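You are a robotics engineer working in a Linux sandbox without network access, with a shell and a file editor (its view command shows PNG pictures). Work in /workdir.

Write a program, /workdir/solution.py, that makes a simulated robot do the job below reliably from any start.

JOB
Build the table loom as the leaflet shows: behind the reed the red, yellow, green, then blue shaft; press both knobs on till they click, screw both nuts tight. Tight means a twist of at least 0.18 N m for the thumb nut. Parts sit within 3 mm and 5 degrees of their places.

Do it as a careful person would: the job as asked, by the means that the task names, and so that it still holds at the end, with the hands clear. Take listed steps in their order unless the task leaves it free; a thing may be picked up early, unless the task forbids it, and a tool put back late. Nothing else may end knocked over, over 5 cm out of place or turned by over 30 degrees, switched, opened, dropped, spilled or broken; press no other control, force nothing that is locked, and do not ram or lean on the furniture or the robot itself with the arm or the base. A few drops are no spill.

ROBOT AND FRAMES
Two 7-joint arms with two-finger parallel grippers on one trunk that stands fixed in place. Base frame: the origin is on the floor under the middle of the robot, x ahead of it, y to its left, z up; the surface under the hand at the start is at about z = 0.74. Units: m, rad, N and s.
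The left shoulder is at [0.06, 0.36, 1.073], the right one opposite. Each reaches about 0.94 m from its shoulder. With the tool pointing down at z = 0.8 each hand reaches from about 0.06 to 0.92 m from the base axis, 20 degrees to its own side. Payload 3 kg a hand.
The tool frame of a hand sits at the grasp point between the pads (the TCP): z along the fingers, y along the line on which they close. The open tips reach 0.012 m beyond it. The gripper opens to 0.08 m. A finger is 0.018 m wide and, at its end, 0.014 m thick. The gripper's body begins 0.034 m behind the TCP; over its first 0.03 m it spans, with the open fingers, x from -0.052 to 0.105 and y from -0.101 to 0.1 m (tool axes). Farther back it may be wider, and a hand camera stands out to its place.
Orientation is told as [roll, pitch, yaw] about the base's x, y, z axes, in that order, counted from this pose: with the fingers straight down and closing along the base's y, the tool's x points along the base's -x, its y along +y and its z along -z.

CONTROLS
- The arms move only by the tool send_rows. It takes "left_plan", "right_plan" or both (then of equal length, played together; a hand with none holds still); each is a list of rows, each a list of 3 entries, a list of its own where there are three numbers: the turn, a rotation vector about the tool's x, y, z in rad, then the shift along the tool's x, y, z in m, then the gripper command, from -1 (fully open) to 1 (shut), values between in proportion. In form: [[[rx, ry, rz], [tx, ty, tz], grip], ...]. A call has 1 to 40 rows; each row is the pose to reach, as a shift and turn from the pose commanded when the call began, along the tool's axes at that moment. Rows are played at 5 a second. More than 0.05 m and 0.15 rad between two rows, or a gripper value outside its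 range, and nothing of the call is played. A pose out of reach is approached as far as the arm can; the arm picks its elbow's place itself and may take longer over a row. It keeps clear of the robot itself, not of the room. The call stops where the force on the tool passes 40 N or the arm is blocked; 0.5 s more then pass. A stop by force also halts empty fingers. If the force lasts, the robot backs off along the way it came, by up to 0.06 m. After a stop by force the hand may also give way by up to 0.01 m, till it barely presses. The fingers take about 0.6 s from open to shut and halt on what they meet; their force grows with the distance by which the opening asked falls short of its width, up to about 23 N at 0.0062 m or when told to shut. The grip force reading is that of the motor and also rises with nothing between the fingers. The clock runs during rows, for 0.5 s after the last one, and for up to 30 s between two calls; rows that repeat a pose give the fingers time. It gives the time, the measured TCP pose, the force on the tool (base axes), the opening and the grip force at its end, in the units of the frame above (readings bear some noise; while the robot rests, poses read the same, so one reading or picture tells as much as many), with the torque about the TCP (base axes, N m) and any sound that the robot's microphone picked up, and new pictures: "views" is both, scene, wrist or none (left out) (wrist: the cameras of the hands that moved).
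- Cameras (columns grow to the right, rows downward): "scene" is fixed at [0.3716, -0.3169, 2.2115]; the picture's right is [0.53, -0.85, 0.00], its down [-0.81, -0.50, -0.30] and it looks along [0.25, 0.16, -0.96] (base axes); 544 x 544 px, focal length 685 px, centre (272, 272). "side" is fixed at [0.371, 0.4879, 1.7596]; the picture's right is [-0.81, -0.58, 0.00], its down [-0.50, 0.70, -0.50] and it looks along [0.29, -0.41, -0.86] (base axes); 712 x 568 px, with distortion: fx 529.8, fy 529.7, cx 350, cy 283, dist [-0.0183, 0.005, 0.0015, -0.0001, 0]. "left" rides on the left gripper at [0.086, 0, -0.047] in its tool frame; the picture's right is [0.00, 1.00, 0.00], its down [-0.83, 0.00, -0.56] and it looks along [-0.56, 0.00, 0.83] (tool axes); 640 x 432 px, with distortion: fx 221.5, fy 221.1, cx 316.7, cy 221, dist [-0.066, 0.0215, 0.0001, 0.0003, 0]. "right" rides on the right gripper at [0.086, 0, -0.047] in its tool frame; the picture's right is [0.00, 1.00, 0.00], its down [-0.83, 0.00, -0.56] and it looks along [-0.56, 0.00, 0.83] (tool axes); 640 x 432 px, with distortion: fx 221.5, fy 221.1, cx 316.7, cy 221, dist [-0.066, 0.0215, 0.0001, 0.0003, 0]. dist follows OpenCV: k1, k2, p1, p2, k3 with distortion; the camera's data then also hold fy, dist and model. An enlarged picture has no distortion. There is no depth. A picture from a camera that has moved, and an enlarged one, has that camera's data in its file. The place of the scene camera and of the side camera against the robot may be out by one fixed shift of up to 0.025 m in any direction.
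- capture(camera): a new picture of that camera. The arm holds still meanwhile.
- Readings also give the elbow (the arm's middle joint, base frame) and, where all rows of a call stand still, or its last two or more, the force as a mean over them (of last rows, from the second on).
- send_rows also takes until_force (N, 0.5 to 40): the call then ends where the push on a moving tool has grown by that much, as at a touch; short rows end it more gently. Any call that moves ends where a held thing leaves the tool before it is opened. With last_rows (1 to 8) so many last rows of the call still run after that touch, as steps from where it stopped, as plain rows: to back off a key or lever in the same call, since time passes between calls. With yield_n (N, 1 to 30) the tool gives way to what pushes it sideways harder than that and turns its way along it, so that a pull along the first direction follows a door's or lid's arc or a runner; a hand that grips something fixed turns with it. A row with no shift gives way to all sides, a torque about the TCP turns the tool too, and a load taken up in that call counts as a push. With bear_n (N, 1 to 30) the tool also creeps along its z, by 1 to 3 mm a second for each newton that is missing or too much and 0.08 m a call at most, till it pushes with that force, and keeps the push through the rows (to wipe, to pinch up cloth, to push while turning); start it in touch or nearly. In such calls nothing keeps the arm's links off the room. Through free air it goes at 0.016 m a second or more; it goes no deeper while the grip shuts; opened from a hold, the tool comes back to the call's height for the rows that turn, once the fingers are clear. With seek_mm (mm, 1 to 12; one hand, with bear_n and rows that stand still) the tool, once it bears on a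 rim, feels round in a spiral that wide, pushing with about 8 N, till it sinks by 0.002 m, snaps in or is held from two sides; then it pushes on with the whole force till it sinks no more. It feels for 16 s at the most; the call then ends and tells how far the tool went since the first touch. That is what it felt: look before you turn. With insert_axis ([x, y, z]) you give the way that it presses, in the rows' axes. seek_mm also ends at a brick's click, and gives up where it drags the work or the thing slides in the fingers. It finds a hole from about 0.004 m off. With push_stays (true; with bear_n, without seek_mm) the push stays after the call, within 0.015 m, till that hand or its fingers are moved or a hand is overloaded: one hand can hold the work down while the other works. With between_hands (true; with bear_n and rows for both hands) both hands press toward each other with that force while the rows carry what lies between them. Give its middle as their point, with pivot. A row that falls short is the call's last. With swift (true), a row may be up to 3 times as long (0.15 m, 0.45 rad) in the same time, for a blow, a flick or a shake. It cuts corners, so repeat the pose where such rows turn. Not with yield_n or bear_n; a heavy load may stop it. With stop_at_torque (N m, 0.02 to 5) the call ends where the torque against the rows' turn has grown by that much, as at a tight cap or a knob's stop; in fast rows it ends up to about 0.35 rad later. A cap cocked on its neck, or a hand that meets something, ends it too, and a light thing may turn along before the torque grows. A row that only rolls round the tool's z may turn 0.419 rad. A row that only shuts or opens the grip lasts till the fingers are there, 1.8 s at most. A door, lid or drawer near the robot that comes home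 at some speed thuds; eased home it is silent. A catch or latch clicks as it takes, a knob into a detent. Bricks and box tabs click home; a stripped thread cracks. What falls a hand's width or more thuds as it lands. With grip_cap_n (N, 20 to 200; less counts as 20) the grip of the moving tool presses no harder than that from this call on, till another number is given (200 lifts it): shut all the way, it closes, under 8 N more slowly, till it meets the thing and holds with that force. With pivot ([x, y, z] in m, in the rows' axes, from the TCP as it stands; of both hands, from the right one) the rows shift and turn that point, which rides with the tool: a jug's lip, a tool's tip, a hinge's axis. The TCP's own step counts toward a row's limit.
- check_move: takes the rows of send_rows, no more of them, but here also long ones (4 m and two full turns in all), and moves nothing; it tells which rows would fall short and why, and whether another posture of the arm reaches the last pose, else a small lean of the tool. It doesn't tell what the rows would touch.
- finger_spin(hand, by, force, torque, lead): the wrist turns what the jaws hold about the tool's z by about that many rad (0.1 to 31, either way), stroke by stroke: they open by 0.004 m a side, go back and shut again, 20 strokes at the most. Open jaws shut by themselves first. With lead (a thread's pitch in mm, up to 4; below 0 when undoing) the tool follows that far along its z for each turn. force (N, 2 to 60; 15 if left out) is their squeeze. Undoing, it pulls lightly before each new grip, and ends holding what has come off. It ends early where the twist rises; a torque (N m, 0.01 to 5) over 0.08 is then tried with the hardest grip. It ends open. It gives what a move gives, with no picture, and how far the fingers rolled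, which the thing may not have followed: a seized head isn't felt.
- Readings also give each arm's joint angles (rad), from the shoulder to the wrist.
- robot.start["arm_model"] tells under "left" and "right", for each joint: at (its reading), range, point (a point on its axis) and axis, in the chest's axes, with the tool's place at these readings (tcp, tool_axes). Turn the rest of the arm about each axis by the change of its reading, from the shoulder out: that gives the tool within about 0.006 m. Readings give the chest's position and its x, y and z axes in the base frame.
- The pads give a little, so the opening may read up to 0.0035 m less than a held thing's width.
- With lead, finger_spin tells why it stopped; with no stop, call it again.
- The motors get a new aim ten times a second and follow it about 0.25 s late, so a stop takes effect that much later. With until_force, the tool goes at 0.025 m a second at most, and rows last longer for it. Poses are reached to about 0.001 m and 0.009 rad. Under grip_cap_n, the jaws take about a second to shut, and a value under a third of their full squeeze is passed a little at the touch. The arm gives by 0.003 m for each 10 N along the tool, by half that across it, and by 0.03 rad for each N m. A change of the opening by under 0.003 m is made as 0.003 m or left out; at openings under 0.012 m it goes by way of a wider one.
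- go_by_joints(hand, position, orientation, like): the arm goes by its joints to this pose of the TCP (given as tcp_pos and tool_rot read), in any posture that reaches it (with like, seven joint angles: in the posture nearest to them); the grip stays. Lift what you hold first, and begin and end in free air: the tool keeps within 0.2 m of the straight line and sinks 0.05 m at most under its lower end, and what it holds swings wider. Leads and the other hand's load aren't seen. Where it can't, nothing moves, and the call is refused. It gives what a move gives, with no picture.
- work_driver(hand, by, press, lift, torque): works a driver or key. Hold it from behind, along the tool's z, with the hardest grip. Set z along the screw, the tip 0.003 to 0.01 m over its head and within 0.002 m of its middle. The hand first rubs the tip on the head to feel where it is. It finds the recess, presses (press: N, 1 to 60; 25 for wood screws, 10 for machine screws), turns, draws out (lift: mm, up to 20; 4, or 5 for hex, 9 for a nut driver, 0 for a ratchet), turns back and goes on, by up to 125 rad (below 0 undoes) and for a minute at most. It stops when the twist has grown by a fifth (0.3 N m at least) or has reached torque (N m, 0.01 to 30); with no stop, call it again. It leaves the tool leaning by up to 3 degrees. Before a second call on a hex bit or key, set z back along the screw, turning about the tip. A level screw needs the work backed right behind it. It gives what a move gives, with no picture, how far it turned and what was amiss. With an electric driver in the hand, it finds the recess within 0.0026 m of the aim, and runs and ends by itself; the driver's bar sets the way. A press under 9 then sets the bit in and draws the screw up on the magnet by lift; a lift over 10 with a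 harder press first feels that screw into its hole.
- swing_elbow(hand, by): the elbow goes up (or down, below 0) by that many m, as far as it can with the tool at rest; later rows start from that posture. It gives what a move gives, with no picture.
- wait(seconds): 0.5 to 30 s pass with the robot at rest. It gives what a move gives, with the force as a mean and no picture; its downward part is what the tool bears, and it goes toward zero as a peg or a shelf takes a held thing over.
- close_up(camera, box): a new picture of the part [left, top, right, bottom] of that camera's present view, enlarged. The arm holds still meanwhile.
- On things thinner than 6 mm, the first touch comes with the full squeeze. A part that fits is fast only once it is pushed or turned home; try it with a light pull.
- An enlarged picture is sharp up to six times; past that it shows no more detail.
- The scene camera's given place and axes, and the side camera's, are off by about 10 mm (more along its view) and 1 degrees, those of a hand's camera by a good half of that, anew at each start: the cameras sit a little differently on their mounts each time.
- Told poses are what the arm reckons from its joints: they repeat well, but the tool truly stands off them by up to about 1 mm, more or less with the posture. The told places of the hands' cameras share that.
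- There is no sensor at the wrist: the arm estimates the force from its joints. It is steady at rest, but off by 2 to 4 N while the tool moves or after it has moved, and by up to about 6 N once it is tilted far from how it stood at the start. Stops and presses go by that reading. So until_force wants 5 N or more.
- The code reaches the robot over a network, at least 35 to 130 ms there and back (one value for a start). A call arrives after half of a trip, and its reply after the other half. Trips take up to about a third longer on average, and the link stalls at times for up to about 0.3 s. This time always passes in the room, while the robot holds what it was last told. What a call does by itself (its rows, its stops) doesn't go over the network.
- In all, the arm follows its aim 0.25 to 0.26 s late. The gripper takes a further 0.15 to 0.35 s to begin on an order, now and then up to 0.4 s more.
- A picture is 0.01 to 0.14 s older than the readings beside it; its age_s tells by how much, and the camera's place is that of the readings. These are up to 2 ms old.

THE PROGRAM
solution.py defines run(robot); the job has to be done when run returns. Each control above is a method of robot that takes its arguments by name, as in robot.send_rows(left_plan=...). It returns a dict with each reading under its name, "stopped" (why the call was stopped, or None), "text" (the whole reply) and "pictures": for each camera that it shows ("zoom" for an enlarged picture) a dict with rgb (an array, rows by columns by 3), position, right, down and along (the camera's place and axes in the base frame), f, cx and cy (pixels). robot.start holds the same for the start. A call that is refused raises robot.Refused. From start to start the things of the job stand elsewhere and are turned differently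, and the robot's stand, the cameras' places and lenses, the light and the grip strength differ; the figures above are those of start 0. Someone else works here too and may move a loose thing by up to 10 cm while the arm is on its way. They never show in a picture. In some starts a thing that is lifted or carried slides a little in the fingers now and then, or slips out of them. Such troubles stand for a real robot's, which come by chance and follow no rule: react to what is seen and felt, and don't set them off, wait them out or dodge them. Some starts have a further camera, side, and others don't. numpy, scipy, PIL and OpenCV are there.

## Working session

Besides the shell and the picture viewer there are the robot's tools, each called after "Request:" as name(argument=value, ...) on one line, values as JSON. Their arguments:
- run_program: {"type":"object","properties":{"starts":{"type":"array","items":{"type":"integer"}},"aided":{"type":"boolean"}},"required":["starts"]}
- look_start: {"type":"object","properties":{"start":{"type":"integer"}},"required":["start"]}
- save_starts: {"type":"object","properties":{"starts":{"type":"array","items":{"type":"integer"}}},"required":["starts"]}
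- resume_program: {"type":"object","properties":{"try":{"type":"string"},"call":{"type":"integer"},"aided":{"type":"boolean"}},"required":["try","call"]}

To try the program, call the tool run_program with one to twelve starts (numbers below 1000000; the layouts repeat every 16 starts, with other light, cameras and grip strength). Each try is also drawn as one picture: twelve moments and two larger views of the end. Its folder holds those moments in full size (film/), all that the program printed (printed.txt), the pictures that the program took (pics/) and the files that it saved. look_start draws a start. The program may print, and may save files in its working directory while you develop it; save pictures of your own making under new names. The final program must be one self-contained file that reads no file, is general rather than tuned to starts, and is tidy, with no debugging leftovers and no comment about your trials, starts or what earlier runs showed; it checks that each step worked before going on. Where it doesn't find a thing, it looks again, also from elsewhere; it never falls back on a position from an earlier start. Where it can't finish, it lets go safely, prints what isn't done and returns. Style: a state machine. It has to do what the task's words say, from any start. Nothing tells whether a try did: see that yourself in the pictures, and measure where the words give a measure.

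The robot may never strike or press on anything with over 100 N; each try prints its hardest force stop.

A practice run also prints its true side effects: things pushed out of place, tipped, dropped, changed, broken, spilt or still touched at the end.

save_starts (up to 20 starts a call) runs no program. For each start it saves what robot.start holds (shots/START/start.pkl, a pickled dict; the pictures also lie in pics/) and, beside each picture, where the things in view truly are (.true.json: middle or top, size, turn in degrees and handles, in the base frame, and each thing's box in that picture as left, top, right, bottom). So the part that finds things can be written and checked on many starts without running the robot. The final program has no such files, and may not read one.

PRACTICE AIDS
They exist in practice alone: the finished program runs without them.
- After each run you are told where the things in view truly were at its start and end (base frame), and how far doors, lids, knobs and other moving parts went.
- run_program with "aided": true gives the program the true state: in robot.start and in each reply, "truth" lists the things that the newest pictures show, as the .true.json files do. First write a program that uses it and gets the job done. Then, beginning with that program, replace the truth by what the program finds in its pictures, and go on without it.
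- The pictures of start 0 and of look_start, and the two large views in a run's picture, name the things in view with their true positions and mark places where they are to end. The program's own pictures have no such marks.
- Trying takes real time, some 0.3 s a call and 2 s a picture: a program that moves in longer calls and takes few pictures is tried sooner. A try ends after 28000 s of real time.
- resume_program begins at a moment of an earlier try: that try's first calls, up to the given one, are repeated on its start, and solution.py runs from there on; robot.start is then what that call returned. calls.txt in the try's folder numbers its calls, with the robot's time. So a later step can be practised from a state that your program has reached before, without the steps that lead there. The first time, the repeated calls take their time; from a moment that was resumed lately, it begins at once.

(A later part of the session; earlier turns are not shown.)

```bash
cd /workdir; cat src/70_hands.py src/65_fallen.py
```

```text
# ---------------------------------------------------------------- moving about and looking

CARRY_ROOM = 0.03
LOOKOUT = 1.04
SURE = 0.45
OUT_OF_REACH = "out of reach"


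def patch(y, half, xs=(0.45, 1.05)):
    """The corners of a strip across the table."""
    return [(x, y + side * half, TABLE_Z) for x in xs for side in (-1, 1)]


def outskirts(shape, pose):
    """The corners of a box that holds a placed solid with some room to spare."""
    return apply(pose, shape.corners + 0.012 * np.sign(shape.corners - shape.middle))


def end_of(shape, x):
    """The corners of a box that holds the piece of a solid near x."""
    return np.c_[np.clip(shape.corners[:, 0], x - 0.06, x + 0.06), shape.corners[:, 1:]]


class Hands:
    """Both arms at the bench: their ways through free air and what their cameras find."""

    def __init__(self, robot):
        self.robot = robot
        self.arms = [Arm(robot, name) for name in HANDS]
        self.arms[0].other, self.arms[1].other = self.arms[::-1]
        self.bench, self.lost = None, None

    def route(self, arm, goal, spare):
        """The lowest way up, across and down that keeps hand and load clear of the known things."""
        if not self.bench:
            return [goal]
        room, hand = self.bench.room(arm.load), hand_boxes(arm.width)

        def gap(tool):
            gaps = [room.gap(hand, tool), room.gap(*arm.limb(tool))]
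            if arm.load:
                gaps.append(room.gap(arm.load.shape.filled, tool @ arm.held))
            return min(gaps)

        start, best = arm.pose, (-np.inf, None)
        ends = gap(start), gap(goal)
        for level in min(start[2, 3], goal[2, 3]) + np.arange(0, 0.42, 0.03):
            tops = [arm.drawn_in(raised(end, max(0, level - end[2, 3])), spare) for end in (start, goal)]
            legs = ((start, tops[0], ends[0]), (*tops, CARRY_ROOM), (tops[1], goal, ends[1]))
            lack = min(gap(tool) - min(needed, CARRY_ROOM) for a, b, needed in legs
                       for tool in arm.between(a, b, step=0.02))
            if lack > best[0] + 0.001:
                best = lack, tops + [goal]
            if lack > -0.002:
                break
        return best[1]

    def reach(self, arm, goal, spare):
        """Tries to take a hand to a pose in free air. Returns what kept it from there, or None."""
        if apart(arm.pose, goal)[0] < 0.03 and apart(arm.pose, goal)[1] < 0.1:
            stopped = arm.go(goal, step=0.015)
        else:
            stopped = arm.go(*self.route(arm, goal, spare), step=0.035 if arm.load else 0.045)
        distance, angle = apart(arm.pose, goal)
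        return stopped or (OUT_OF_REACH if distance > 0.01 or angle > 0.08 else None)

    def cross(self, arm, goal):
        """Takes a hand to a pose; if the arm falls short, once more from a fresh posture."""
        arm.watching = False
        trouble = self.reach(arm, goal, 0)
        if trouble == OUT_OF_REACH:
            self.reach(arm, arm.home, 0.03)
            arm.unwind()
            trouble = self.reach(arm, goal, 0.03)
        if trouble:
            arm.shunned.append(goal)
            raise Setback(f"the {arm.name} hand did not get to its place: {trouble}")

    def send_home(self, arm):
        """Takes a hand out of the way, and its elbow back up if that has swung aside."""
        if apart(arm.pose, arm.home)[0] > 0.05:
            self.cross(arm, arm.home)
            if abs(arm.joints[2]) > 0.45:
                arm.unwind()

    def travel(self, arm, goal):
        self.send_home(arm.other)
        self.cross(arm, goal)

    def look_from(self, arm, tool, points):
        self.travel(arm, arm.drawn_in(tool, SPARE_REACH))
        return arm.look(points)

    def squeeze(self, arm, way):
        """Moves one hand by a short way and the other by as much against it. Returns the force between them."""
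        goals = {arm: shift(*way) @ arm.aim, arm.other: shift(*-way) @ arm.other.aim}
        plans = [hand.plan([goal] * 2) for hand, goal in goals.items()]
        reply = self.robot.send_rows(**plans[0], **plans[1])
        for hand, goal in goals.items():
            hand.read(reply)
            hand.aim = hand.pose if reply["stopped"] else goal
        return (arm.other.force - arm.force) @ unit(way) / 2

    def look_from_above(self, y, half=0.2):
        """A view straight down on a strip of the table, by the nearer hand."""
        return self.look_from(self.arms[int(y < 0)], tool_at((0.72, y, 1.16), np.pi, 28 * DEG), patch(y, half))

    def look_from_front(self, y, half=0.22):
        return self.look_from(self.arms[int(y < 0)], tool_at((0.6, y, 1.13)), patch(y, half))

    def look_over(self, part):
        """Views of the loom and of one part in it, from above and from two sides."""
        base, (x, y, _) = self.bench.base, part.pose[:3, 3]
        arm, views = self.arms[int(y < base.pose[1, 3] + 0.05)], []
        loom = apply(base.pose @ shift(z=0.08), 1.1 * base.shape.corners)
        for ahead, yaw in ((-0.02, 0), (0.02, np.pi)):
            views += [self.look_from(arm, tool_at((x + ahead, y, 1.03), yaw * -arm.sign), loom)]
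            views += [] if part is base else self.study(arm, part.shape, part.pose)
        return views

    def look_around(self, point, half=0.17):
        """Views of what lies about a point, from three sides."""
        arm = max(self.arms, key=lambda arm: arm.slack(tool_at((*point[:2], LOOKOUT))))
        wound, yaw = arm.winding(tool_at((*point[:2], LOOKOUT)))
        views = []
        for third in (-1, 0, 1):
            tool = tool_at((*point[:2], LOOKOUT), yaw - wound + third * 115 * DEG) @ shift(0.05)
            views.append(self.look_from(arm, tool, around(point, half) * (1 - UP) + TABLE_Z * UP))
        return views

    def find_table(self, aside):
        """Looks over the table with both cameras. Returns its bounds and about where the base lies."""
        views = []
        for arm in self.arms:
            y = 0.25 * arm.sign + aside
            self.cross(arm, tool_at((0.6, y, 1.13)))
            wide = arm.look(patch(y, 0.7))
            arm.white = wide.white = table_white(wide)
            views += [wide, arm.look(patch(y, 0.22))]
        bounds = table_bounds(views)
        return bounds, rough_place(views, KINDS["base"], bounds)

    def calibrate(self, arm, base):
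        """Learns how a camera sits on its hand by looking at the base from four sides. Returns the base's pose."""
        shape, s, views = SHAPES["base"], arm.sign, []
        corners = apply(base @ shift(z=0.02), shape.corners * 1.08)
        for x, y, z, yaw, tilt in ((-0.14, -0.03, 1.0, 60, 0), (-0.1, 0, 1.0, 0, 0), (-0.1, 0.04, 1.0, -90, 0),
                                   (-0.09, 0.02, 1.02, -175, 22)):
            tool = tool_at((base[0, 3] + x, base[1, 3] + y * s, z), yaw * s * DEG, tilt * DEG)
            views.append(self.look_from(arm, tool, corners))
        for _ in range(2):
            fits = [(np.eye(4), base @ turn(z=flip)) for flip in (0, np.pi)]
            for _ in range(3):
                fits = [calibrate(views, shape, *fit[:2]) for fit in fits]
            mount, pose, merit = max(fits, key=lambda fit: fit[2])
            note("calibrate", str([round(fit[2], 2) for fit in fits]), mount, pose)
            if merit > 0.72:
                arm.mount = mount
                return pose
            base = rough_place(views, KINDS["base"], base[:2, 3] + [[-0.12], [0.12]])
            if base is None:
                break
        raise Setback(f"the {arm.name} camera does not make out the base")

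    def sweep(self, bounds, aside=0.0):
        """Views of the whole table from above and from the front."""
        right, left = bounds[:, 1] + (0.26, -0.16)
        ys = np.linspace(left, right, 5) + aside
        views = []
        for strip in (ys[ys >= 0], ys[ys < 0][::-1]):
            views += [self.look_from_above(y) for y in strip[::-1]]
            views += [self.look_from_front(y) for y in strip[::2]]
        return views

    def spot(self, views, name, bounds=None):
        """Enters in the bench those parts of a kind that it lacks and that the views show."""
        bench, kind = self.bench, KINDS[name]
        if len(bench.named(name)) < kind.count:
            for merit, pose in candidates(views, kind, bench.bounds if bounds is None else bounds, bench.solids()):
                fixed = [solid for solid in bench.solids() if solid[0] is not STANDS.get(kind.form)]
                clear = Room(fixed).gap(kind.shape.filled, pose) > -0.006
                if merit > SURE and clear and len(bench.named(name)) < kind.count:
                    bench.add(name, pose)
        return len(bench.named(name)) == kind.count

    def find_base(self, views):
        """Looks for the base, with what is fitted in it, about where it was. Tells whether it is found."""
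        bench, base = self.bench, self.bench.base
        wide = base.pose[:2, 3] + np.array([[-1], [1]]) * (0.12 + base.kind.margin)
        room = np.ones(plan_view(views[0], views[0].tone, wide, 0)[1].shape, bool)
        guesses = [base.pose] + [pose for view in views for _, pose in propose(view, base.kind, wide, room, 2)]
        fits = []
        for guess in guesses:
            guess = guess @ turn(z=np.pi * (guess[:3, 0] @ base.pose[:3, 0] < 0))
            fits.append(settle(views, bench.whole(), guess, standing(base.shape, 0.008), bench.unfitted()))
        pose, merit = max(fits, key=lambda fit: fit[1])
        note("found base", merit, inverse(base.pose) @ pose, views, [(base.shape, pose)])
        if merit > SURE:
            bench.move_base(pose)
        return merit > SURE

    def find_part(self, part, aside):
        """Looks for a part about where it was, then all over the table. Tells whether it is found."""
        bench, point = self.bench, apply(part.pose, part.shape.middle) + (0, aside, 0)
        pose, merit = trace(self.look_around(point), bench, part, 0.25)
        if merit < SURE:
            pose, merit = trace(self.sweep(bench.bounds, aside), bench, part, 2.0)
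        if merit > SURE:
            part.pose = pose
        return merit > SURE

    def study(self, arm, shape, pose):
        """Views of a solid: the whole of it and, where it is long, each end enlarged."""
        ends = shape.bounds[:, 0] if shape.bounds[1, 0] > 0.05 else []
        return [arm.look(outskirts(shape, pose))] + [arm.look(apply(pose, end_of(shape, end))) for end in ends]

    def post_watcher(self, arm, goal, tools):
        """Brings the idle hand to where it sees the other one's load go to a goal, if there is such a place."""
        watcher = arm.other
        tool = None if watcher.watching else lookout(watcher, self.bench, arm.load, goal, tools)
        if tool is not None:
            self.cross(watcher, tool)
            watcher.watching = True

    def watch(self, watcher, part):
        """The view of a hand that watches a part, set right by what it shows of the loom. A list of one or none."""
        if not watcher.watching:
            return []
        bench, base = self.bench, self.bench.base
        view = watcher.look(np.vstack([outskirts(thing.shape, thing.pose) for thing in (part, base)]))
        spread = np.array([0.003, 0.003, 0.003, 0.004, 0.004, 0.006])
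        pose, merit = settle([view], bench.whole(), base.pose, spread, bench.solids(*bench.frame(), watcher.other.load))
        note("watch", merit, inverse(base.pose) @ pose)
        view.pose = base.pose @ inverse(pose) @ view.pose
        return [view] * (merit > SURE)

    def feel(self, arm, hanging=False):
        """Measures how the load sits between the fingers. Returns how well it is seen.

        A thin plate that hangs free may also lean towards one finger. How far a long part has slid along its
        length shows only to a watching hand.
        """
        part, pivot, merit = arm.load, inverse(arm.held)[:3, 3], -1
        views = [arm.look(outskirts(part.shape, arm.pose @ arm.held))]
        part.pose = pose = arm.pose @ arm.held
        watched, swinging = self.watch(arm.other, part), hanging and part.grasp.thin
        if swinging:
            near = np.sign((inverse(arm.held) @ arm.lens)[0, 3]) * part.shape.bounds[1, 0]
            views.append(arm.look(apply(pose, end_of(part.shape, near)[::2])))
        views += watched
        for view in views:
            view.load = []
        sliding, tipping, turning = part.kind.round or watched, part.name != "nut", not part.kind.round
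        spreads = [(play if sliding else 0.0005, 0.0003, play, 0.002, 10 * play * tipping, 0.003 * turning)
                   for play in (0.0005, 0.003, 0.009)]
        if swinging:
            spreads.insert(1, (0.001, 0.0003, 0.003, 0.06, 0.01, 0.003))
        for spread in spreads:
            fit = settle(views, part.shape, pose, np.array(spread), self.bench.solids(part), pivot)
            if fit[1] > merit + 0.05:
                pose, merit = fit
            if merit > 0.9:
                break
        note("held", merit, inverse(part.pose) @ pose, views, [(part.shape, pose)])
        if merit > SURE:
            part.pose, arm.held = pose, inverse(arm.pose) @ pose
        return merit

    def gauge(self, views, seat):
        """Measures where the base and the hosts of a seat stand."""
        bench, base = self.bench, self.bench.base
        loads = [arm.load for arm in self.arms]
        spread = np.array([0.004, 0.004, 0.001, 0.003, 0.003, 0.02])
        pose, merit = settle(views, bench.whole(), base.pose, spread, bench.solids(*bench.frame(), *loads))
        note("base", merit, inverse(base.pose) @ pose)
        if merit < SURE:
            self.lost = base
            raise Setback("the loom is not where it was")
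        bench.move_base(pose)
        for host in bench.hosts(seat):
            spread = np.array([0.0025 if host.kind.form == "roller" else 0.0005, 0.0005, 0.0003, 0.012, 0.002, 0.004])
            pose, seen = settle(views, host.shape, base.pose @ host.place, spread, bench.solids(host, *loads))
            note("host", seen, inverse(base.pose @ host.place) @ pose)
            host.pose = pose if seen > SURE else host.pose

    def examine(self, views, part):
        """Measures a fitted part. Returns its pose, if it is seen, and whether that is in its place."""
        bench, best = self.bench, (None, SURE)
        goal = bench.actual(part.seat, part.place)
        for play in (0.001, 0.003, 0.008):
            spread = np.array([play, 0.001, play, 0.012, 0.02, 0.006])
            if part.kind.round:
                spread = np.array([0.001, 0.001, play, 0.003, 0.003, 0])
            fit = settle(views, part.shape, goal, spread, bench.solids(part))
            best = fit if fit[1] > best[1] + 0.1 else best
        pose = best[0]
        note("examine", part.seat.name, best[1], None if pose is None else inverse(goal) @ pose, views, [(part.shape, goal if pose is None else pose)])
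        if pose is None:
            return None, False
        middle = part.shape.middle
        off = apply(inverse(goal) @ pose, middle) - middle
        return pose, np.abs(off[1:]).max() < 0.003 and apart(goal, pose)[1] < 3 * DEG


# ---------------------------------------------------------------- parts that have fallen over
# No finger gets under a part that lies on its face, so it is pinched from above where it can be: across its height,
# across a bar of its frame, or by a stud or tab. A light part is then stood up by a level hand at the table's front
# edge; a heavy one is raised on its own lower edge.

HEAVY = ("post", "side")
INSETS = (0.014, 0.024, 0.07)


def faces(x, z, yaw=0):
    """Frames at a point of a part's middle plane (mm), with z pointing out of either face."""
    return pair(lambda s: shift(x * MM, 0, z * MM) @ turn(x=s * 90 * DEG) @ turn(z=yaw * DEG))


def across(width, depth, places, offsets=(), tilts=(15, 30, 45), **options):
    return Grasp(width, (depth,), both_ways(*offsets), both_ways(*tilts), spins=1, places=places, by_tips=True, **options)


LYING = {
    "beam": across(26, -4, faces(0, 13), (30, 60, 75, 90)),
    "top": across(16, 4, faces(0, 8), (30, 45, 60, 75)),
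    "cap": across(24, -7, faces(0, 12), (30, 45, 60, 75)),
    "shaft": across(14, 1, faces(0, 97.5) + faces(76.75, 50, 90) + faces(-76.75, 50, 90), (12, 24), (15, 30, 45, 60),
                    shortfall=5, overshoot=4),
    "reed": across(13.6, 1, faces(0, 127) + faces(79.4, 94.5, 90) + faces(-79.4, 94.5, 90), (12,), (15, 30, 45, 60),
                   shortfall=5, overshoot=4),
    "post": across(6, -7, faces(0, 183, 90), tilts=(20, 36, 42, 48, 54)),
    "side": across(9.5, -4, faces(145.25, 104, 90) + faces(-145.25, 104, 90), tilts=(20, 36, 42, 48, 54), rooms=(0.0017,)),
}


def guided_move(bench, part, takings, way):
    """The cheapest move that leads a part through the poses of a way without lifting it, or None."""
    room = bench.room(part)
    if any(room.gap(part.shape.filled, raised(pose, 0.003), 0.001) < -0.003 for pose in way):
        return None
    cost, option, _ = cheapest(takings, lambda arm, grip: (
        np.mean([strain(arm, room, [raised(pose @ grip, 0.002)], part.grasp.width) for pose in way]), None))
    return option and Move(cost, option[1], part, option[2], option[3], way[-1], way)


class Righting:
    """Works out how a fallen part can be stood up again."""

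    def __init__(self, arms, bench, part):
        self.arms, self.bench, self.part, self.known = arms, bench, part, {}
        (front, right), (_, left) = bench.bounds
        spots = [upright(front + inset, y, TABLE_Z, yaw) for inset in INSETS for y in np.arange(right + 0.1, left - 0.1, 0.05)
                 for yaw in np.arange(0, 2 * np.pi, 15 * DEG)]
        self.spots = list(vacant(bench, bench, part, spots))
        self.holds = [hold for hold in holds(arms, part, any_grip=True) if part.kind.form in HEAVY
                      or abs(hold[2][2, 1]) > 0.9 and (abs(hold[2][1, 2]) > 0.99 or not GRASPS[part.kind.form].thin)]

    def standing(self, arm, grip):
        """The cheapest way for a level hand to stand the part at the table's edge: its cost, and the spot."""
        key = arm.name, grip.tobytes()
            ways = (best_putting(arm, self.bench, self.part, spot, grip) for spot in self.spots if attainable(arm, spot @ grip))
            ways = ((cost - 50 * (spot[0, 3] - self.bench.bounds[0, 0] - max(INSETS)), spot) for cost, spot in ways if cost < np.inf)
            self.known[key] = min(itertools.islice(ways, 30), key=first, default=(np.inf, None))

    def move(self, pose):
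        """The move that stands the part up from a pose, or None."""
        bench, part = self.bench, self.part
        takings = worked_out(self.holds, taker(bench, part, pose))
        if part.kind.form in HEAVY:
            face = np.sign(pose[2, 1])
            hinge = shift(y=-face * part.shape.bounds[1, 1])
            angles = np.linspace(0, -face * tilt_of(pose), 13)[1:]
            return guided_move(bench, part, takings, [pose @ hinge @ turn(x=angle) @ inverse(hinge) for angle in angles])
        cost, option, spot = cheapest(takings, self.standing)
        return option and Move(cost, option[1], part, option[2], option[3], spot)


def laid_flat(bench, part, pose):
    """How a part will lie that is let go at a pose: on the stand under its middle, or on the table."""
    middle, height = apply(pose, part.shape.middle), TABLE_Z
    for shape, at in bench.stands:
        if np.all(np.abs(apply(inverse(at), middle)[:2]) < shape.bounds[1, :2]):
            height = max(height, at[2, 3] + shape.bounds[1, 2])
    flat = upright(*middle[:2], height + part.shape.bounds[1, 1], yaw_of(pose))
    return flat @ turn(x=np.sign(pose[2, 1]) * np.pi / 2) @ shift(*-part.shape.middle)


def dragging_move(arms, bench, part, righting):
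    """The shortest move that slides a fallen part to where it can be stood up, else one towards a shoulder; or None."""
    def remoteness(pose):
        return min(np.linalg.norm(apply(pose, 1.5 * part.shape.middle) - arm.shoulder) for arm in arms)

    pose, takings, room = part.pose, ways_to_take(arms, bench, part), bench.room(part)
    centre, best = shift(*apply(pose, part.shape.middle)), (remoteness(pose) - 0.03 + (abs(pose[2, 1]) < 0.9), None)
    slides = itertools.product((0.05, 0.1, 0.15, 0.2), np.arange(8) * np.pi / 4, np.array(both_ways(40, 80)) * DEG)
    for length, heading, yaw in sorted(slides, key=lambda slide: slide[0] + 0.1 * abs(slide[2])):
        step = length * turn(z=yaw_of(pose) + heading)[:3, 0]
        way = [centre @ upright(*share * step, share * yaw) @ inverse(centre) @ pose for share in np.arange(1, 9) / 8]
        flat = laid_flat(bench, part, way[-1])
        corners = apply(flat, part.shape.corners)[:, :2]
        clear = room.gap(part.shape.bounds[None], raised(flat, 0.003), 0.001) > 0
        move = clear and np.all(corners.clip(*bench.bounds) == corners) and guided_move(bench, part, takings, way)
        if move:
            onward = righting.move(flat)
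            if onward and onward.cost < DETOUR + AWKWARD:
                return move
            best = min(best, (remoteness(flat), move), key=first)
    return best[1]


def freeing_move(arms, bench, part):
    """A move that parks a loose part which stands close to a fallen one, or None."""
    later, halo = copy.copy(bench), Shape([part.shape.bounds + [[-0.06], [0.06]]])
    later.stands = bench.stands + [(halo, part.pose)]
    for other in bench.parts[1:]:
        if other is not part and not other.seat and Room([(halo, part.pose)]).gap(other.shape.filled, other.pose) < -0.03:
            move = parking_move(bench, later, other, ways_to_take(arms, bench, other), holds(arms, other))
            if move:
                return move
    return None


def rescuing_move(arms, bench):
    """The next move for a part that has fallen over so that no hand can take it by its top, or None."""
    for part in bench.parts:
        part.grasp = GRASPS[part.kind.form]
    for part in bench.parts:
        form = part.kind.form
        if form in LYING and tilt_of(part.pose) > 10 * DEG and cost_of_taking(arms, bench, part) > DETOUR:
            part.grasp = LYING[form]
            righting = Righting(arms, bench, part)
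            move = righting.move(part.pose) or dragging_move(arms, bench, part, righting) or freeing_move(arms, bench, part)
            if move:
                return move
            part.grasp = GRASPS[form]
    return None
```

```bash
cd /workdir; cat src/60_plan.py
```

```text
# ---------------------------------------------------------------- choosing hand and grip

FINGER_ROOM = (0.009, 0.006, 0.0035)
BACK_OFF, LIFT = 0.07, 0.025
SPARE_REACH = 0.02
MOST_WINDING = 148 * DEG
AWKWARD = 4.0
DETOUR = 12.0


class Grasp:
    """How a form of part may be held: across its width, at a height and an offset along it (mm), with a tilt.

    Far offsets are not firm enough for fitting. Leans and rolls let the hand come at a slant to take the part.
    rooms are the gaps that the open fingers may keep; they may stop early by shortfall and feel on by overshoot.
    With by_tips the heights are those of the fingers' lowest corner.
    """

    def __init__(self, width, heights, offsets=(0,), tilts=(0,), leans=(0,), spins=2, rolls=(0,), places=(shift(),),
                 rooms=FINGER_ROOM, shortfall=2, overshoot=0, by_tips=False):
        self.width, self.leans, self.rooms = width * MM, np.array(leans) * DEG, rooms
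        self.shortfall, self.overshoot, self.thin = shortfall * MM, overshoot * MM, width < 10
        self.spins = [turn(z=2 * np.pi * k / spins) for k in range(spins)]
        self.rolls = [turn(x=roll * DEG) for roll in rolls]
        self.grips = []
        for (rank, height), offset, tilt in itertools.product(enumerate(heights), offsets, tilts):
            cost = 0.3 * rank + (offset / 30) ** 2 / (1 + 8 * by_tips) + (tilt / 25) ** 2
            corner = shift(0.009 * np.sign(tilt), 0, -0.012) if by_tips else shift()
            for place, yaw in itertools.product(places, (0, np.pi)[:1 + (spins == 1)]):
                grip = place @ tool_at((offset * MM, 0, height * MM), yaw, tilt * DEG) @ corner
                self.grips.append((cost, abs(offset) <= 40, grip))
        self.grips.sort(key=first)


def both_ways(*values):
    return (0,) + tuple(sign * value for value in values for sign in (1, -1))


GRASPS = {
    "base": Grasp(36.6, (25.5, 28), both_ways(18, 32), both_ways(10, 20, 30), spins=1,
                  places=pair(lambda s: upright(0.1167 * s, 0.014, 0, 90 * DEG))),
    "side": Grasp(16, (88, 94), both_ways(15), both_ways(10, 20, 30, 38)),
    "post": Grasp(22, (157, 164), both_ways(14, 28, 40), both_ways(10, 20, 30, 40, 48), both_ways(8), spins=1),
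    "beam": Grasp(16, (16, 19), both_ways(20, 40, 70, 95), both_ways(10, 20, 30)),
    "top": Grasp(44, (14.5, 17), both_ways(20, 40, 70), both_ways(10, 20, 30)),
    "cap": Grasp(22, (27, 28.5), both_ways(20, 40, 65), both_ways(10, 20, 30)),
    "shaft": Grasp(6, (101, 104), (-12,), both_ways(10), both_ways(4, 8, 12, 16)),
    "reed": Grasp(8, (139,), (-18,), both_ways(10), both_ways(6, 12, 16, 20, 24)),
    "roller": Grasp(31, (1, 2.5), both_ways(15), both_ways(10, 20), spins=1, rolls=both_ways(10, 12, 13, 14, 15, 16),
                    rooms=FINGER_ROOM + (0.001,), shortfall=7),
    "knob": Grasp(33, (17, 19), (0,), (0, 15, 30, 40, 45, 50), spins=24),
    "nut": Grasp(25, (14.5, 16.5), (0,), both_ways(15, 30, 45), spins=12),
}


def raised(pose, height):
    return shift(z=height) @ pose


def backed(tool, way):
    return tool @ shift(z=-way)


def steep(tool):
    return -tool[2, 2] > np.cos(56 * DEG)


def attainable(arm, tool):
    """Whether an arm can hold its hand so. A level hand has to point well across the arm, from the arm's own side."""
    if not 0 <= arm.slack(tool) < WRIST_REACH - WRIST_FOLDED:
        return False
    wound = abs(arm.winding(tool)[0])
    if abs(tool[2, 2]) > 0.17:
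        return wound < MOST_WINDING and steep(tool)
    wrist = backed(tool, WRIST_BACK)[:3, 3]
    across = unit((wrist - arm.shoulder)[:2]) @ tool[:2, 2] < np.cos(50 * DEG)
    return across and wound < 90 * DEG and wrist[1] * arm.sign > 0.15


def strain(arm, room, tools, opening):
    """What it costs to have the hand at all of these poses; infinite where it cannot be there."""
    slack = min(arm.slack(tool) for tool in tools)
    if slack < 0 or not attainable(arm, tools[0]):
        return np.inf
    wound, slant = arm.winding(tools[0])[0], tilt_of(tools[0] @ FINGERS_DOWN)
    cost = 2 * np.exp(-slack / 0.015) + (wound / MOST_WINDING) ** 6 + slant ** 2
    for pose in arm.shunned:
        distance, angle = apart(pose, tools[0])
        cost += 6 * np.exp(-(distance / 0.15) ** 2 - (angle / 0.3) ** 2)
    hand = hand_boxes(opening)
    for wanted, placed in ((0.002, [(hand, tool) for tool in tools]), (0.004, [(np.array(HAND_BODY), tools[0])]),
                           (0.01, [arm.limb(tools[0])])):
        gap = 5 * wanted
        for boxes, pose in placed:
            gap = room.gap(boxes, pose, gap)
            if gap < 0:
                return np.inf
        cost += 3 * np.exp(-gap / wanted)
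    return cost


class Move:
    """One hand takes a part by a grip and brings it to a goal: through the air, or along a way on the table."""

    def __init__(self, cost, arm, part, grip, taking, goal, way=None):
        self.cost, self.arm, self.part, self.grip, self.goal, self.way = cost, arm, part, grip, goal, way
        self.spin, self.lean, self.opening = taking
        self.origin = part.pose
        self.seat, self.place = None, None
        self.attempts, self.retries, self.turns, self.proven = 0, 0, 0.0, False

    def tool(self):
        return taking_tool(self.origin, self.grip, self.spin, self.lean)

    def fill(self):
        """Takes the part to be in its seat."""
        self.part.pose, self.part.seat, self.part.place, self.seat.part = self.goal, self.seat, self.place, self.part


def taking_tool(pose, grip, spin, lean):
    """The tool's pose on a standing part. With a lean the fingers pinch it at a slant, and deeper, as it will sag."""
    return pose @ spin @ shift(*grip[:3, 3] - 0.035 * lean ** 2 * UP) @ turn(x=lean) @ shift(*-grip[:3, 3]) @ grip


def best_taking(arm, bench, part, pose, grip):
    """The cheapest way to take a part that stands at pose: its cost, and spin, lean and opening."""
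    grasp, best = part.grasp, (np.inf, None)
    others, holding = None, hand_boxes(grasp.width)
    for spin in (spin @ roll for spin in grasp.spins for roll in grasp.rolls):
        room = None
        for lean in grasp.leans:
            tool = taking_tool(pose, grip, spin, lean)
            if (lean / 0.15) ** 2 > best[0] or not steep(tool) or not attainable(arm, tool):
                continue
            others = others or bench.room(part)
            if arm.slack(raised(tool, LIFT)) < 0 or others.gap(holding, raised(tool, LIFT), 0.002) < 0.002:
                continue
            room = room or Room(bench.solids(part) + [bench.table, (part.shape, pose @ spin)])
            tools = [tool, backed(tool, 0.02), backed(tool, 0.045)]
            for spare in grasp.rooms:
                opening = grasp.width + 2 * spare + 0.024 * abs(np.sin(lean))
                cost = strain(arm, room, tools, opening) + (lean / 0.15) ** 2
                if cost < best[0]:
                    best = cost, (spin, lean, opening)
    return best


def best_putting(arm, bench, part, goal, grip, seat=None):
    """The cheapest way to put a held part at goal: its cost, and the goal as the part is to be turned."""
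    grasp, best = part.grasp, (np.inf, None)
    if seat and part.name == "nut" and grip[2, 2] > -0.999:
        return best
    if seat and part.name == "knob" and goal[1, 2] * arm.sign < 0:
        return best
    room, (drop, depth) = bench.room(part), (seat.drop, seat.depth) if seat else (0, 0.01)
    for spin in grasp.spins:
        tools = [goal @ spin @ shift(z=way) @ grip for way in (drop, (drop + depth) / 2, depth + 0.01)]
        cost = strain(arm, room, tools + [backed(tools[0], 0.03)], grasp.width + 2 * grasp.rooms[-1])
        if cost < best[0]:
            best = cost, goal @ spin
    return best


# An option is a tuple of cost, hand, grip and what has been worked out for it. Lists of options are sorted by cost.

def holds(arms, part, any_grip=False):
    return [(cost, arm, grip, None) for cost, firm, grip in part.grasp.grips if firm or any_grip for arm in arms]


def worked_out(options, work):
    """The options for which work(hand, grip) finds a way, with the cost of that way added."""
    ways = [(cost, arm, grip, *work(arm, grip)) for cost, arm, grip, _ in options]
    return sorted(((cost + extra, arm, grip, way) for cost, arm, grip, extra, way in ways if extra < np.inf), key=first)


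def cheapest(options, work):
    """The option that costs least together with the way that work finds for it: that cost, the option and the way."""
    best = np.inf, None, None
    for option in options:
        if option[0] >= best[0]:
            break
        extra, way = work(*option[1:3])
        best = min(best, (option[0] + extra, option, way), key=first)
    return best


def taker(bench, part, pose):
    return lambda arm, grip: best_taking(arm, bench, part, pose, grip)


def putter(bench, part, goal, seat=None):
    return lambda arm, grip: best_putting(arm, bench, part, goal, grip, seat)


def ways_to_take(arms, bench, part):
    return worked_out(holds(arms, part, any_grip=True), taker(bench, part, part.pose))


def cost_of_taking(arms, bench, part):
    return cheapest(holds(arms, part), taker(bench, part, part.pose))[0]


def ways_to_seat(arms, bench, part, seat):
    return worked_out(holds(arms, part), putter(bench, part, bench.base.pose @ seat.pose, seat))


def best_move(bench, part, puttings):
    """The move for the cheapest way to put a part by which it can also be taken, or None."""
    cost, option, taking = cheapest(puttings, taker(bench, part, part.pose))
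    return option and Move(cost, option[1], part, option[2], taking, option[3])


def viewpoint(arm, room, part, tool):
    """A pose behind the one that takes a part, from which the camera sees the part's near end."""
    behind = backed(tool, BACK_OFF)
    ends = apply(part.pose, part.shape.bounds * (1, 0, 0) + part.shape.bounds[1, 2] * UP)
    for notch in range(6):
        pose = arm.drawn_in(shift(*0.012 * notch * behind[:3, 0] * (1 - UP)) @ behind @ turn(y=6 * DEG * notch))
        seen = apply(inverse(pose @ arm.lens), ends)
        if np.all(seen[:, 1] > -0.75 * seen[:, 2]) and strain(arm, room, [pose], arm.opening) < np.inf:
            return pose
    return arm.drawn_in(behind)


def vantages(arm, room, mouth):
    """Poses of the tool on one level: over the mouth of a seat, then where the camera sees past the load."""
    part, spots = arm.load, [(0, 0)]
    if not part.kind.round:
        eye = (inverse(arm.held) @ arm.lens)[:3, 3]
        along = np.sign(eye[0]) * (min(part.shape.bounds[1, 0], 0.115) + 0.02 - abs(eye[0]))
        half, top = part.shape.bounds[1, 1:]
        aside = np.clip(half * (eye[2] + 0.035) / (eye[2] - top) + 0.015, 0.045, 0.075)
        spots += [(along, side * aside) for side in (-1, 1)]
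    hand = hand_boxes(arm.width)
    for level in np.arange(0.035, 0.2, 0.015):
        tools = [arm.drawn_in(mouth @ shift(*spot, level) @ inverse(arm.held)) for spot in spots]
        way = arm.through(tools[0], tools[1:] + tools[:1], step=0.015)
        if all(min(room.gap(hand, tool), room.gap(part.shape.filled, tool @ arm.held)) > 0.012 for tool in way):
            break
    return tools


def lookout(arm, bench, part, goal, tools):
    """A pose, clear of the other hand at tools, from which a camera best tells how far along itself a part lies."""
    shape, best = part.shape, (0.001, None)
    worker = [solid for tool in tools for solid in arm.other.bulk(tool)]
    room, near = bench.room(part), Room(worker)
    for azimuth, away, rise in itertools.product(np.arange(20, 100, 15) * DEG, (0.38, 0.44, 0.5), (0.4, 0.7)):
        tool = tool_at((0, 0, 0), -arm.sign * azimuth, -25 * DEG)
        eye = apply(goal, shape.middle) + away * (unit(tool[:3, 0] * (1 - UP)) + rise * UP)
        tool = shift(*eye - (tool @ arm.lens)[:3, 3]) @ tool
        if backed(tool, WRIST_BACK)[0, 3] < 0.2 or strain(arm, room, [tool], arm.width) > 2:
            continue
        if any(room.gap(solid.boxes, at) < 0.04 or near.gap(solid.boxes, at, 0.07) < 0.07 for solid, at in arm.bulk(tool)):
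            continue
        local = apply(inverse(goal), eye)
        points, tangents = shape.outline(local)
        seen = ~shape.hides(local, points) & ~screened(eye, apply(goal, points), bench.solids(part) + worker[:2])
        normals = unit(np.cross(tangents, points - local))
        slopes = np.c_[normals, np.cross(points, normals)[:, 1]][seen] / (0.003 * np.linalg.norm(local))
        known = np.diag(np.array([0.01, 0.0005, 0.003, 0.03]) ** -2)
        best = min(best, (np.sqrt(inverse(slopes.T @ slopes + known)[0, 0]), tool), key=first)
    note("lookout", best[0] * 1e3, None if best[1] is None else (round(arm.winding(best[1])[1] / DEG), best[1][:3, 3].round(2).tolist()))
    return best[1]


def backing_tool(arm, bench, roller):
    """Where shut fingers stand against the short end of a roller's axle."""
    end = upright(*apply(roller.pose, np.array([-0.123, 0, 0])), yaw_of(bench.base.pose))
    tools = [end @ turn(x=lean) @ turn(y=-5 * DEG) @ tool_at((-0.009, 0, 0.003), yaw)
             for yaw in (0, np.pi) for lean in np.array(both_ways(10, 20, 30)) * DEG]
    room = bench.room()
    return min(tools, key=lambda tool: strain(arm, room, [shift(*-0.005 * end[:3, 0]) @ tool], SHUT))


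def vacant(bench, later, part, poses):
    """Those poses of a part that have room around them now and on a later bench, nearest to the part first."""
    taken = [[solid] for solid in bench.solids(part) + later.solids(part)]
    blocked = ~bench.free | bench.cells(taken + [[(b.base.shape, b.base.pose) for b in (bench, later)]], 0.022)
    for pose in sorted(poses, key=lambda pose: np.linalg.norm(pose[:3, 3] - part.pose[:3, 3])):
        if not (bench.cells([[(part.shape, pose)]]) & blocked).any():
            yield pose


def spots_to_park(bench, later, part):
    """Vacant poses in which a part stands wholly on the table."""
    low, high = bench.bounds + [[0.01, 0.02], [0.0, -0.02]]
    yaws = [0] if part.kind.round else np.arange(0, np.pi * (1 + part.kind.flips), np.pi / 4)
    poses = np.array([upright(x, y, TABLE_Z - part.shape.bounds[0, 2], yaw)
                      for x in np.arange(low[0] + 0.002 + part.shape.bounds[1, 1], 0.9, 0.03)
                      for y in np.arange(bench.bounds[0, 1], high[1], 0.03) for yaw in yaws])
    corners = part.shape.corners @ poses[:, :2, :3].transpose(0, 2, 1) + poses[:, None, :2, 3]
    return vacant(bench, later, part, poses[np.all((corners > low) & (corners < high), (1, 2))])


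def parking_move(bench, later, part, takings, onward):
    """A move to a free spot from which, on the later bench, one of the onward options can follow; or None."""
    best, found = None, 0
    for spot in spots_to_park(bench, later, part):
        cost, option, goal = cheapest(takings, putter(bench, part, spot))
        prospect = cheapest(onward, taker(later, part, spot))[0] if option else np.inf
        if prospect < DETOUR + AWKWARD:
            cost += prospect + 4 * apart(spot, part.pose)[0]
            if not best or cost < best.cost:
                best = Move(cost, option[1], part, option[2], option[3], goal)
            found += 1 if prospect < DETOUR else 0.2
            if found >= 10:
                break
    return best


def resting_place(arm, bench, origin):
    """Where a hand can set its load down: on the table, or where it came from unless that is a narrow slot."""
    part = arm.load
    for goal in itertools.chain([] if part.grasp.thin else [origin], spots_to_park(bench, bench, part)):
        putting = best_putting(arm, bench, part, goal, inverse(arm.held))[1]
        if putting is not None:
            return putting
    return origin


def clearing_move(arms, bench, steps):
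    """Parks a part that lies in the way of the base, or that would be hard to take when its turn comes."""
    base, goal = bench.base, bench.workplace()
    swept = bench.cells([] if goal is None else [[(base.shape, base.pose), (base.shape, goal)]], 0.008)
    for part in bench.parts:
        if part is base or part.seat or part.kind.form in STANDS:
            continue
        later, seats = bench.foreseen(steps, part)
        in_way = (bench.cells([[(part.shape, part.pose)]]) & swept).any()
        cost = np.inf if in_way else cost_of_taking(arms, later, part)
        if cost > AWKWARD:
            takings = ways_to_take(arms, bench, part)
            if takings and takings[0][0] < cost - 2:
                onward = [option for seat in seats for option in ways_to_seat(arms, later, part, seat)]
                onward += [(DETOUR + option[0], *option[1:]) for option in holds(arms, part)]
                move = parking_move(bench, later, part, takings, sorted(onward, key=first))
                if move:
                    return move
    return None


def drawing_move(arms, bench):
    """The move that draws the base to where the hands reach all of the loom; None once it is there."""
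    base, goal = bench.base, bench.workplace()
    move = None if goal is None else best_move(bench, base, worked_out(holds(arms, base), putter(bench, base, goal)))
    if move:
        move.way = [move.goal]
    return move


def fitting_move(arms, bench, seats):
    """A move for the hardest of the seats that a part can go to directly, else to a spot on the way; or None."""
    direct, relays = [], []
    for seat in seats:
        parts = bench.loose(seat.kind)
        options = ways_to_seat(arms, bench, parts[0], seat) if parts else []
        moves = [move for move in (best_move(bench, part, options) for part in parts) if move]
        for move in sorted(moves, key=lambda move: move.cost)[:1]:
            move.seat, move.place = seat, inverse(bench.base.pose) @ move.goal
            direct.append(move)
        relays += [(part, options) for part in parts if options]
    if direct:
        return max(direct, key=lambda move: move.cost)
    for part, options in relays:
        takings = ways_to_take(arms, bench, part)
        move = takings and parking_move(bench, bench, part, takings, options)
        if move:
            return move
    return None
```

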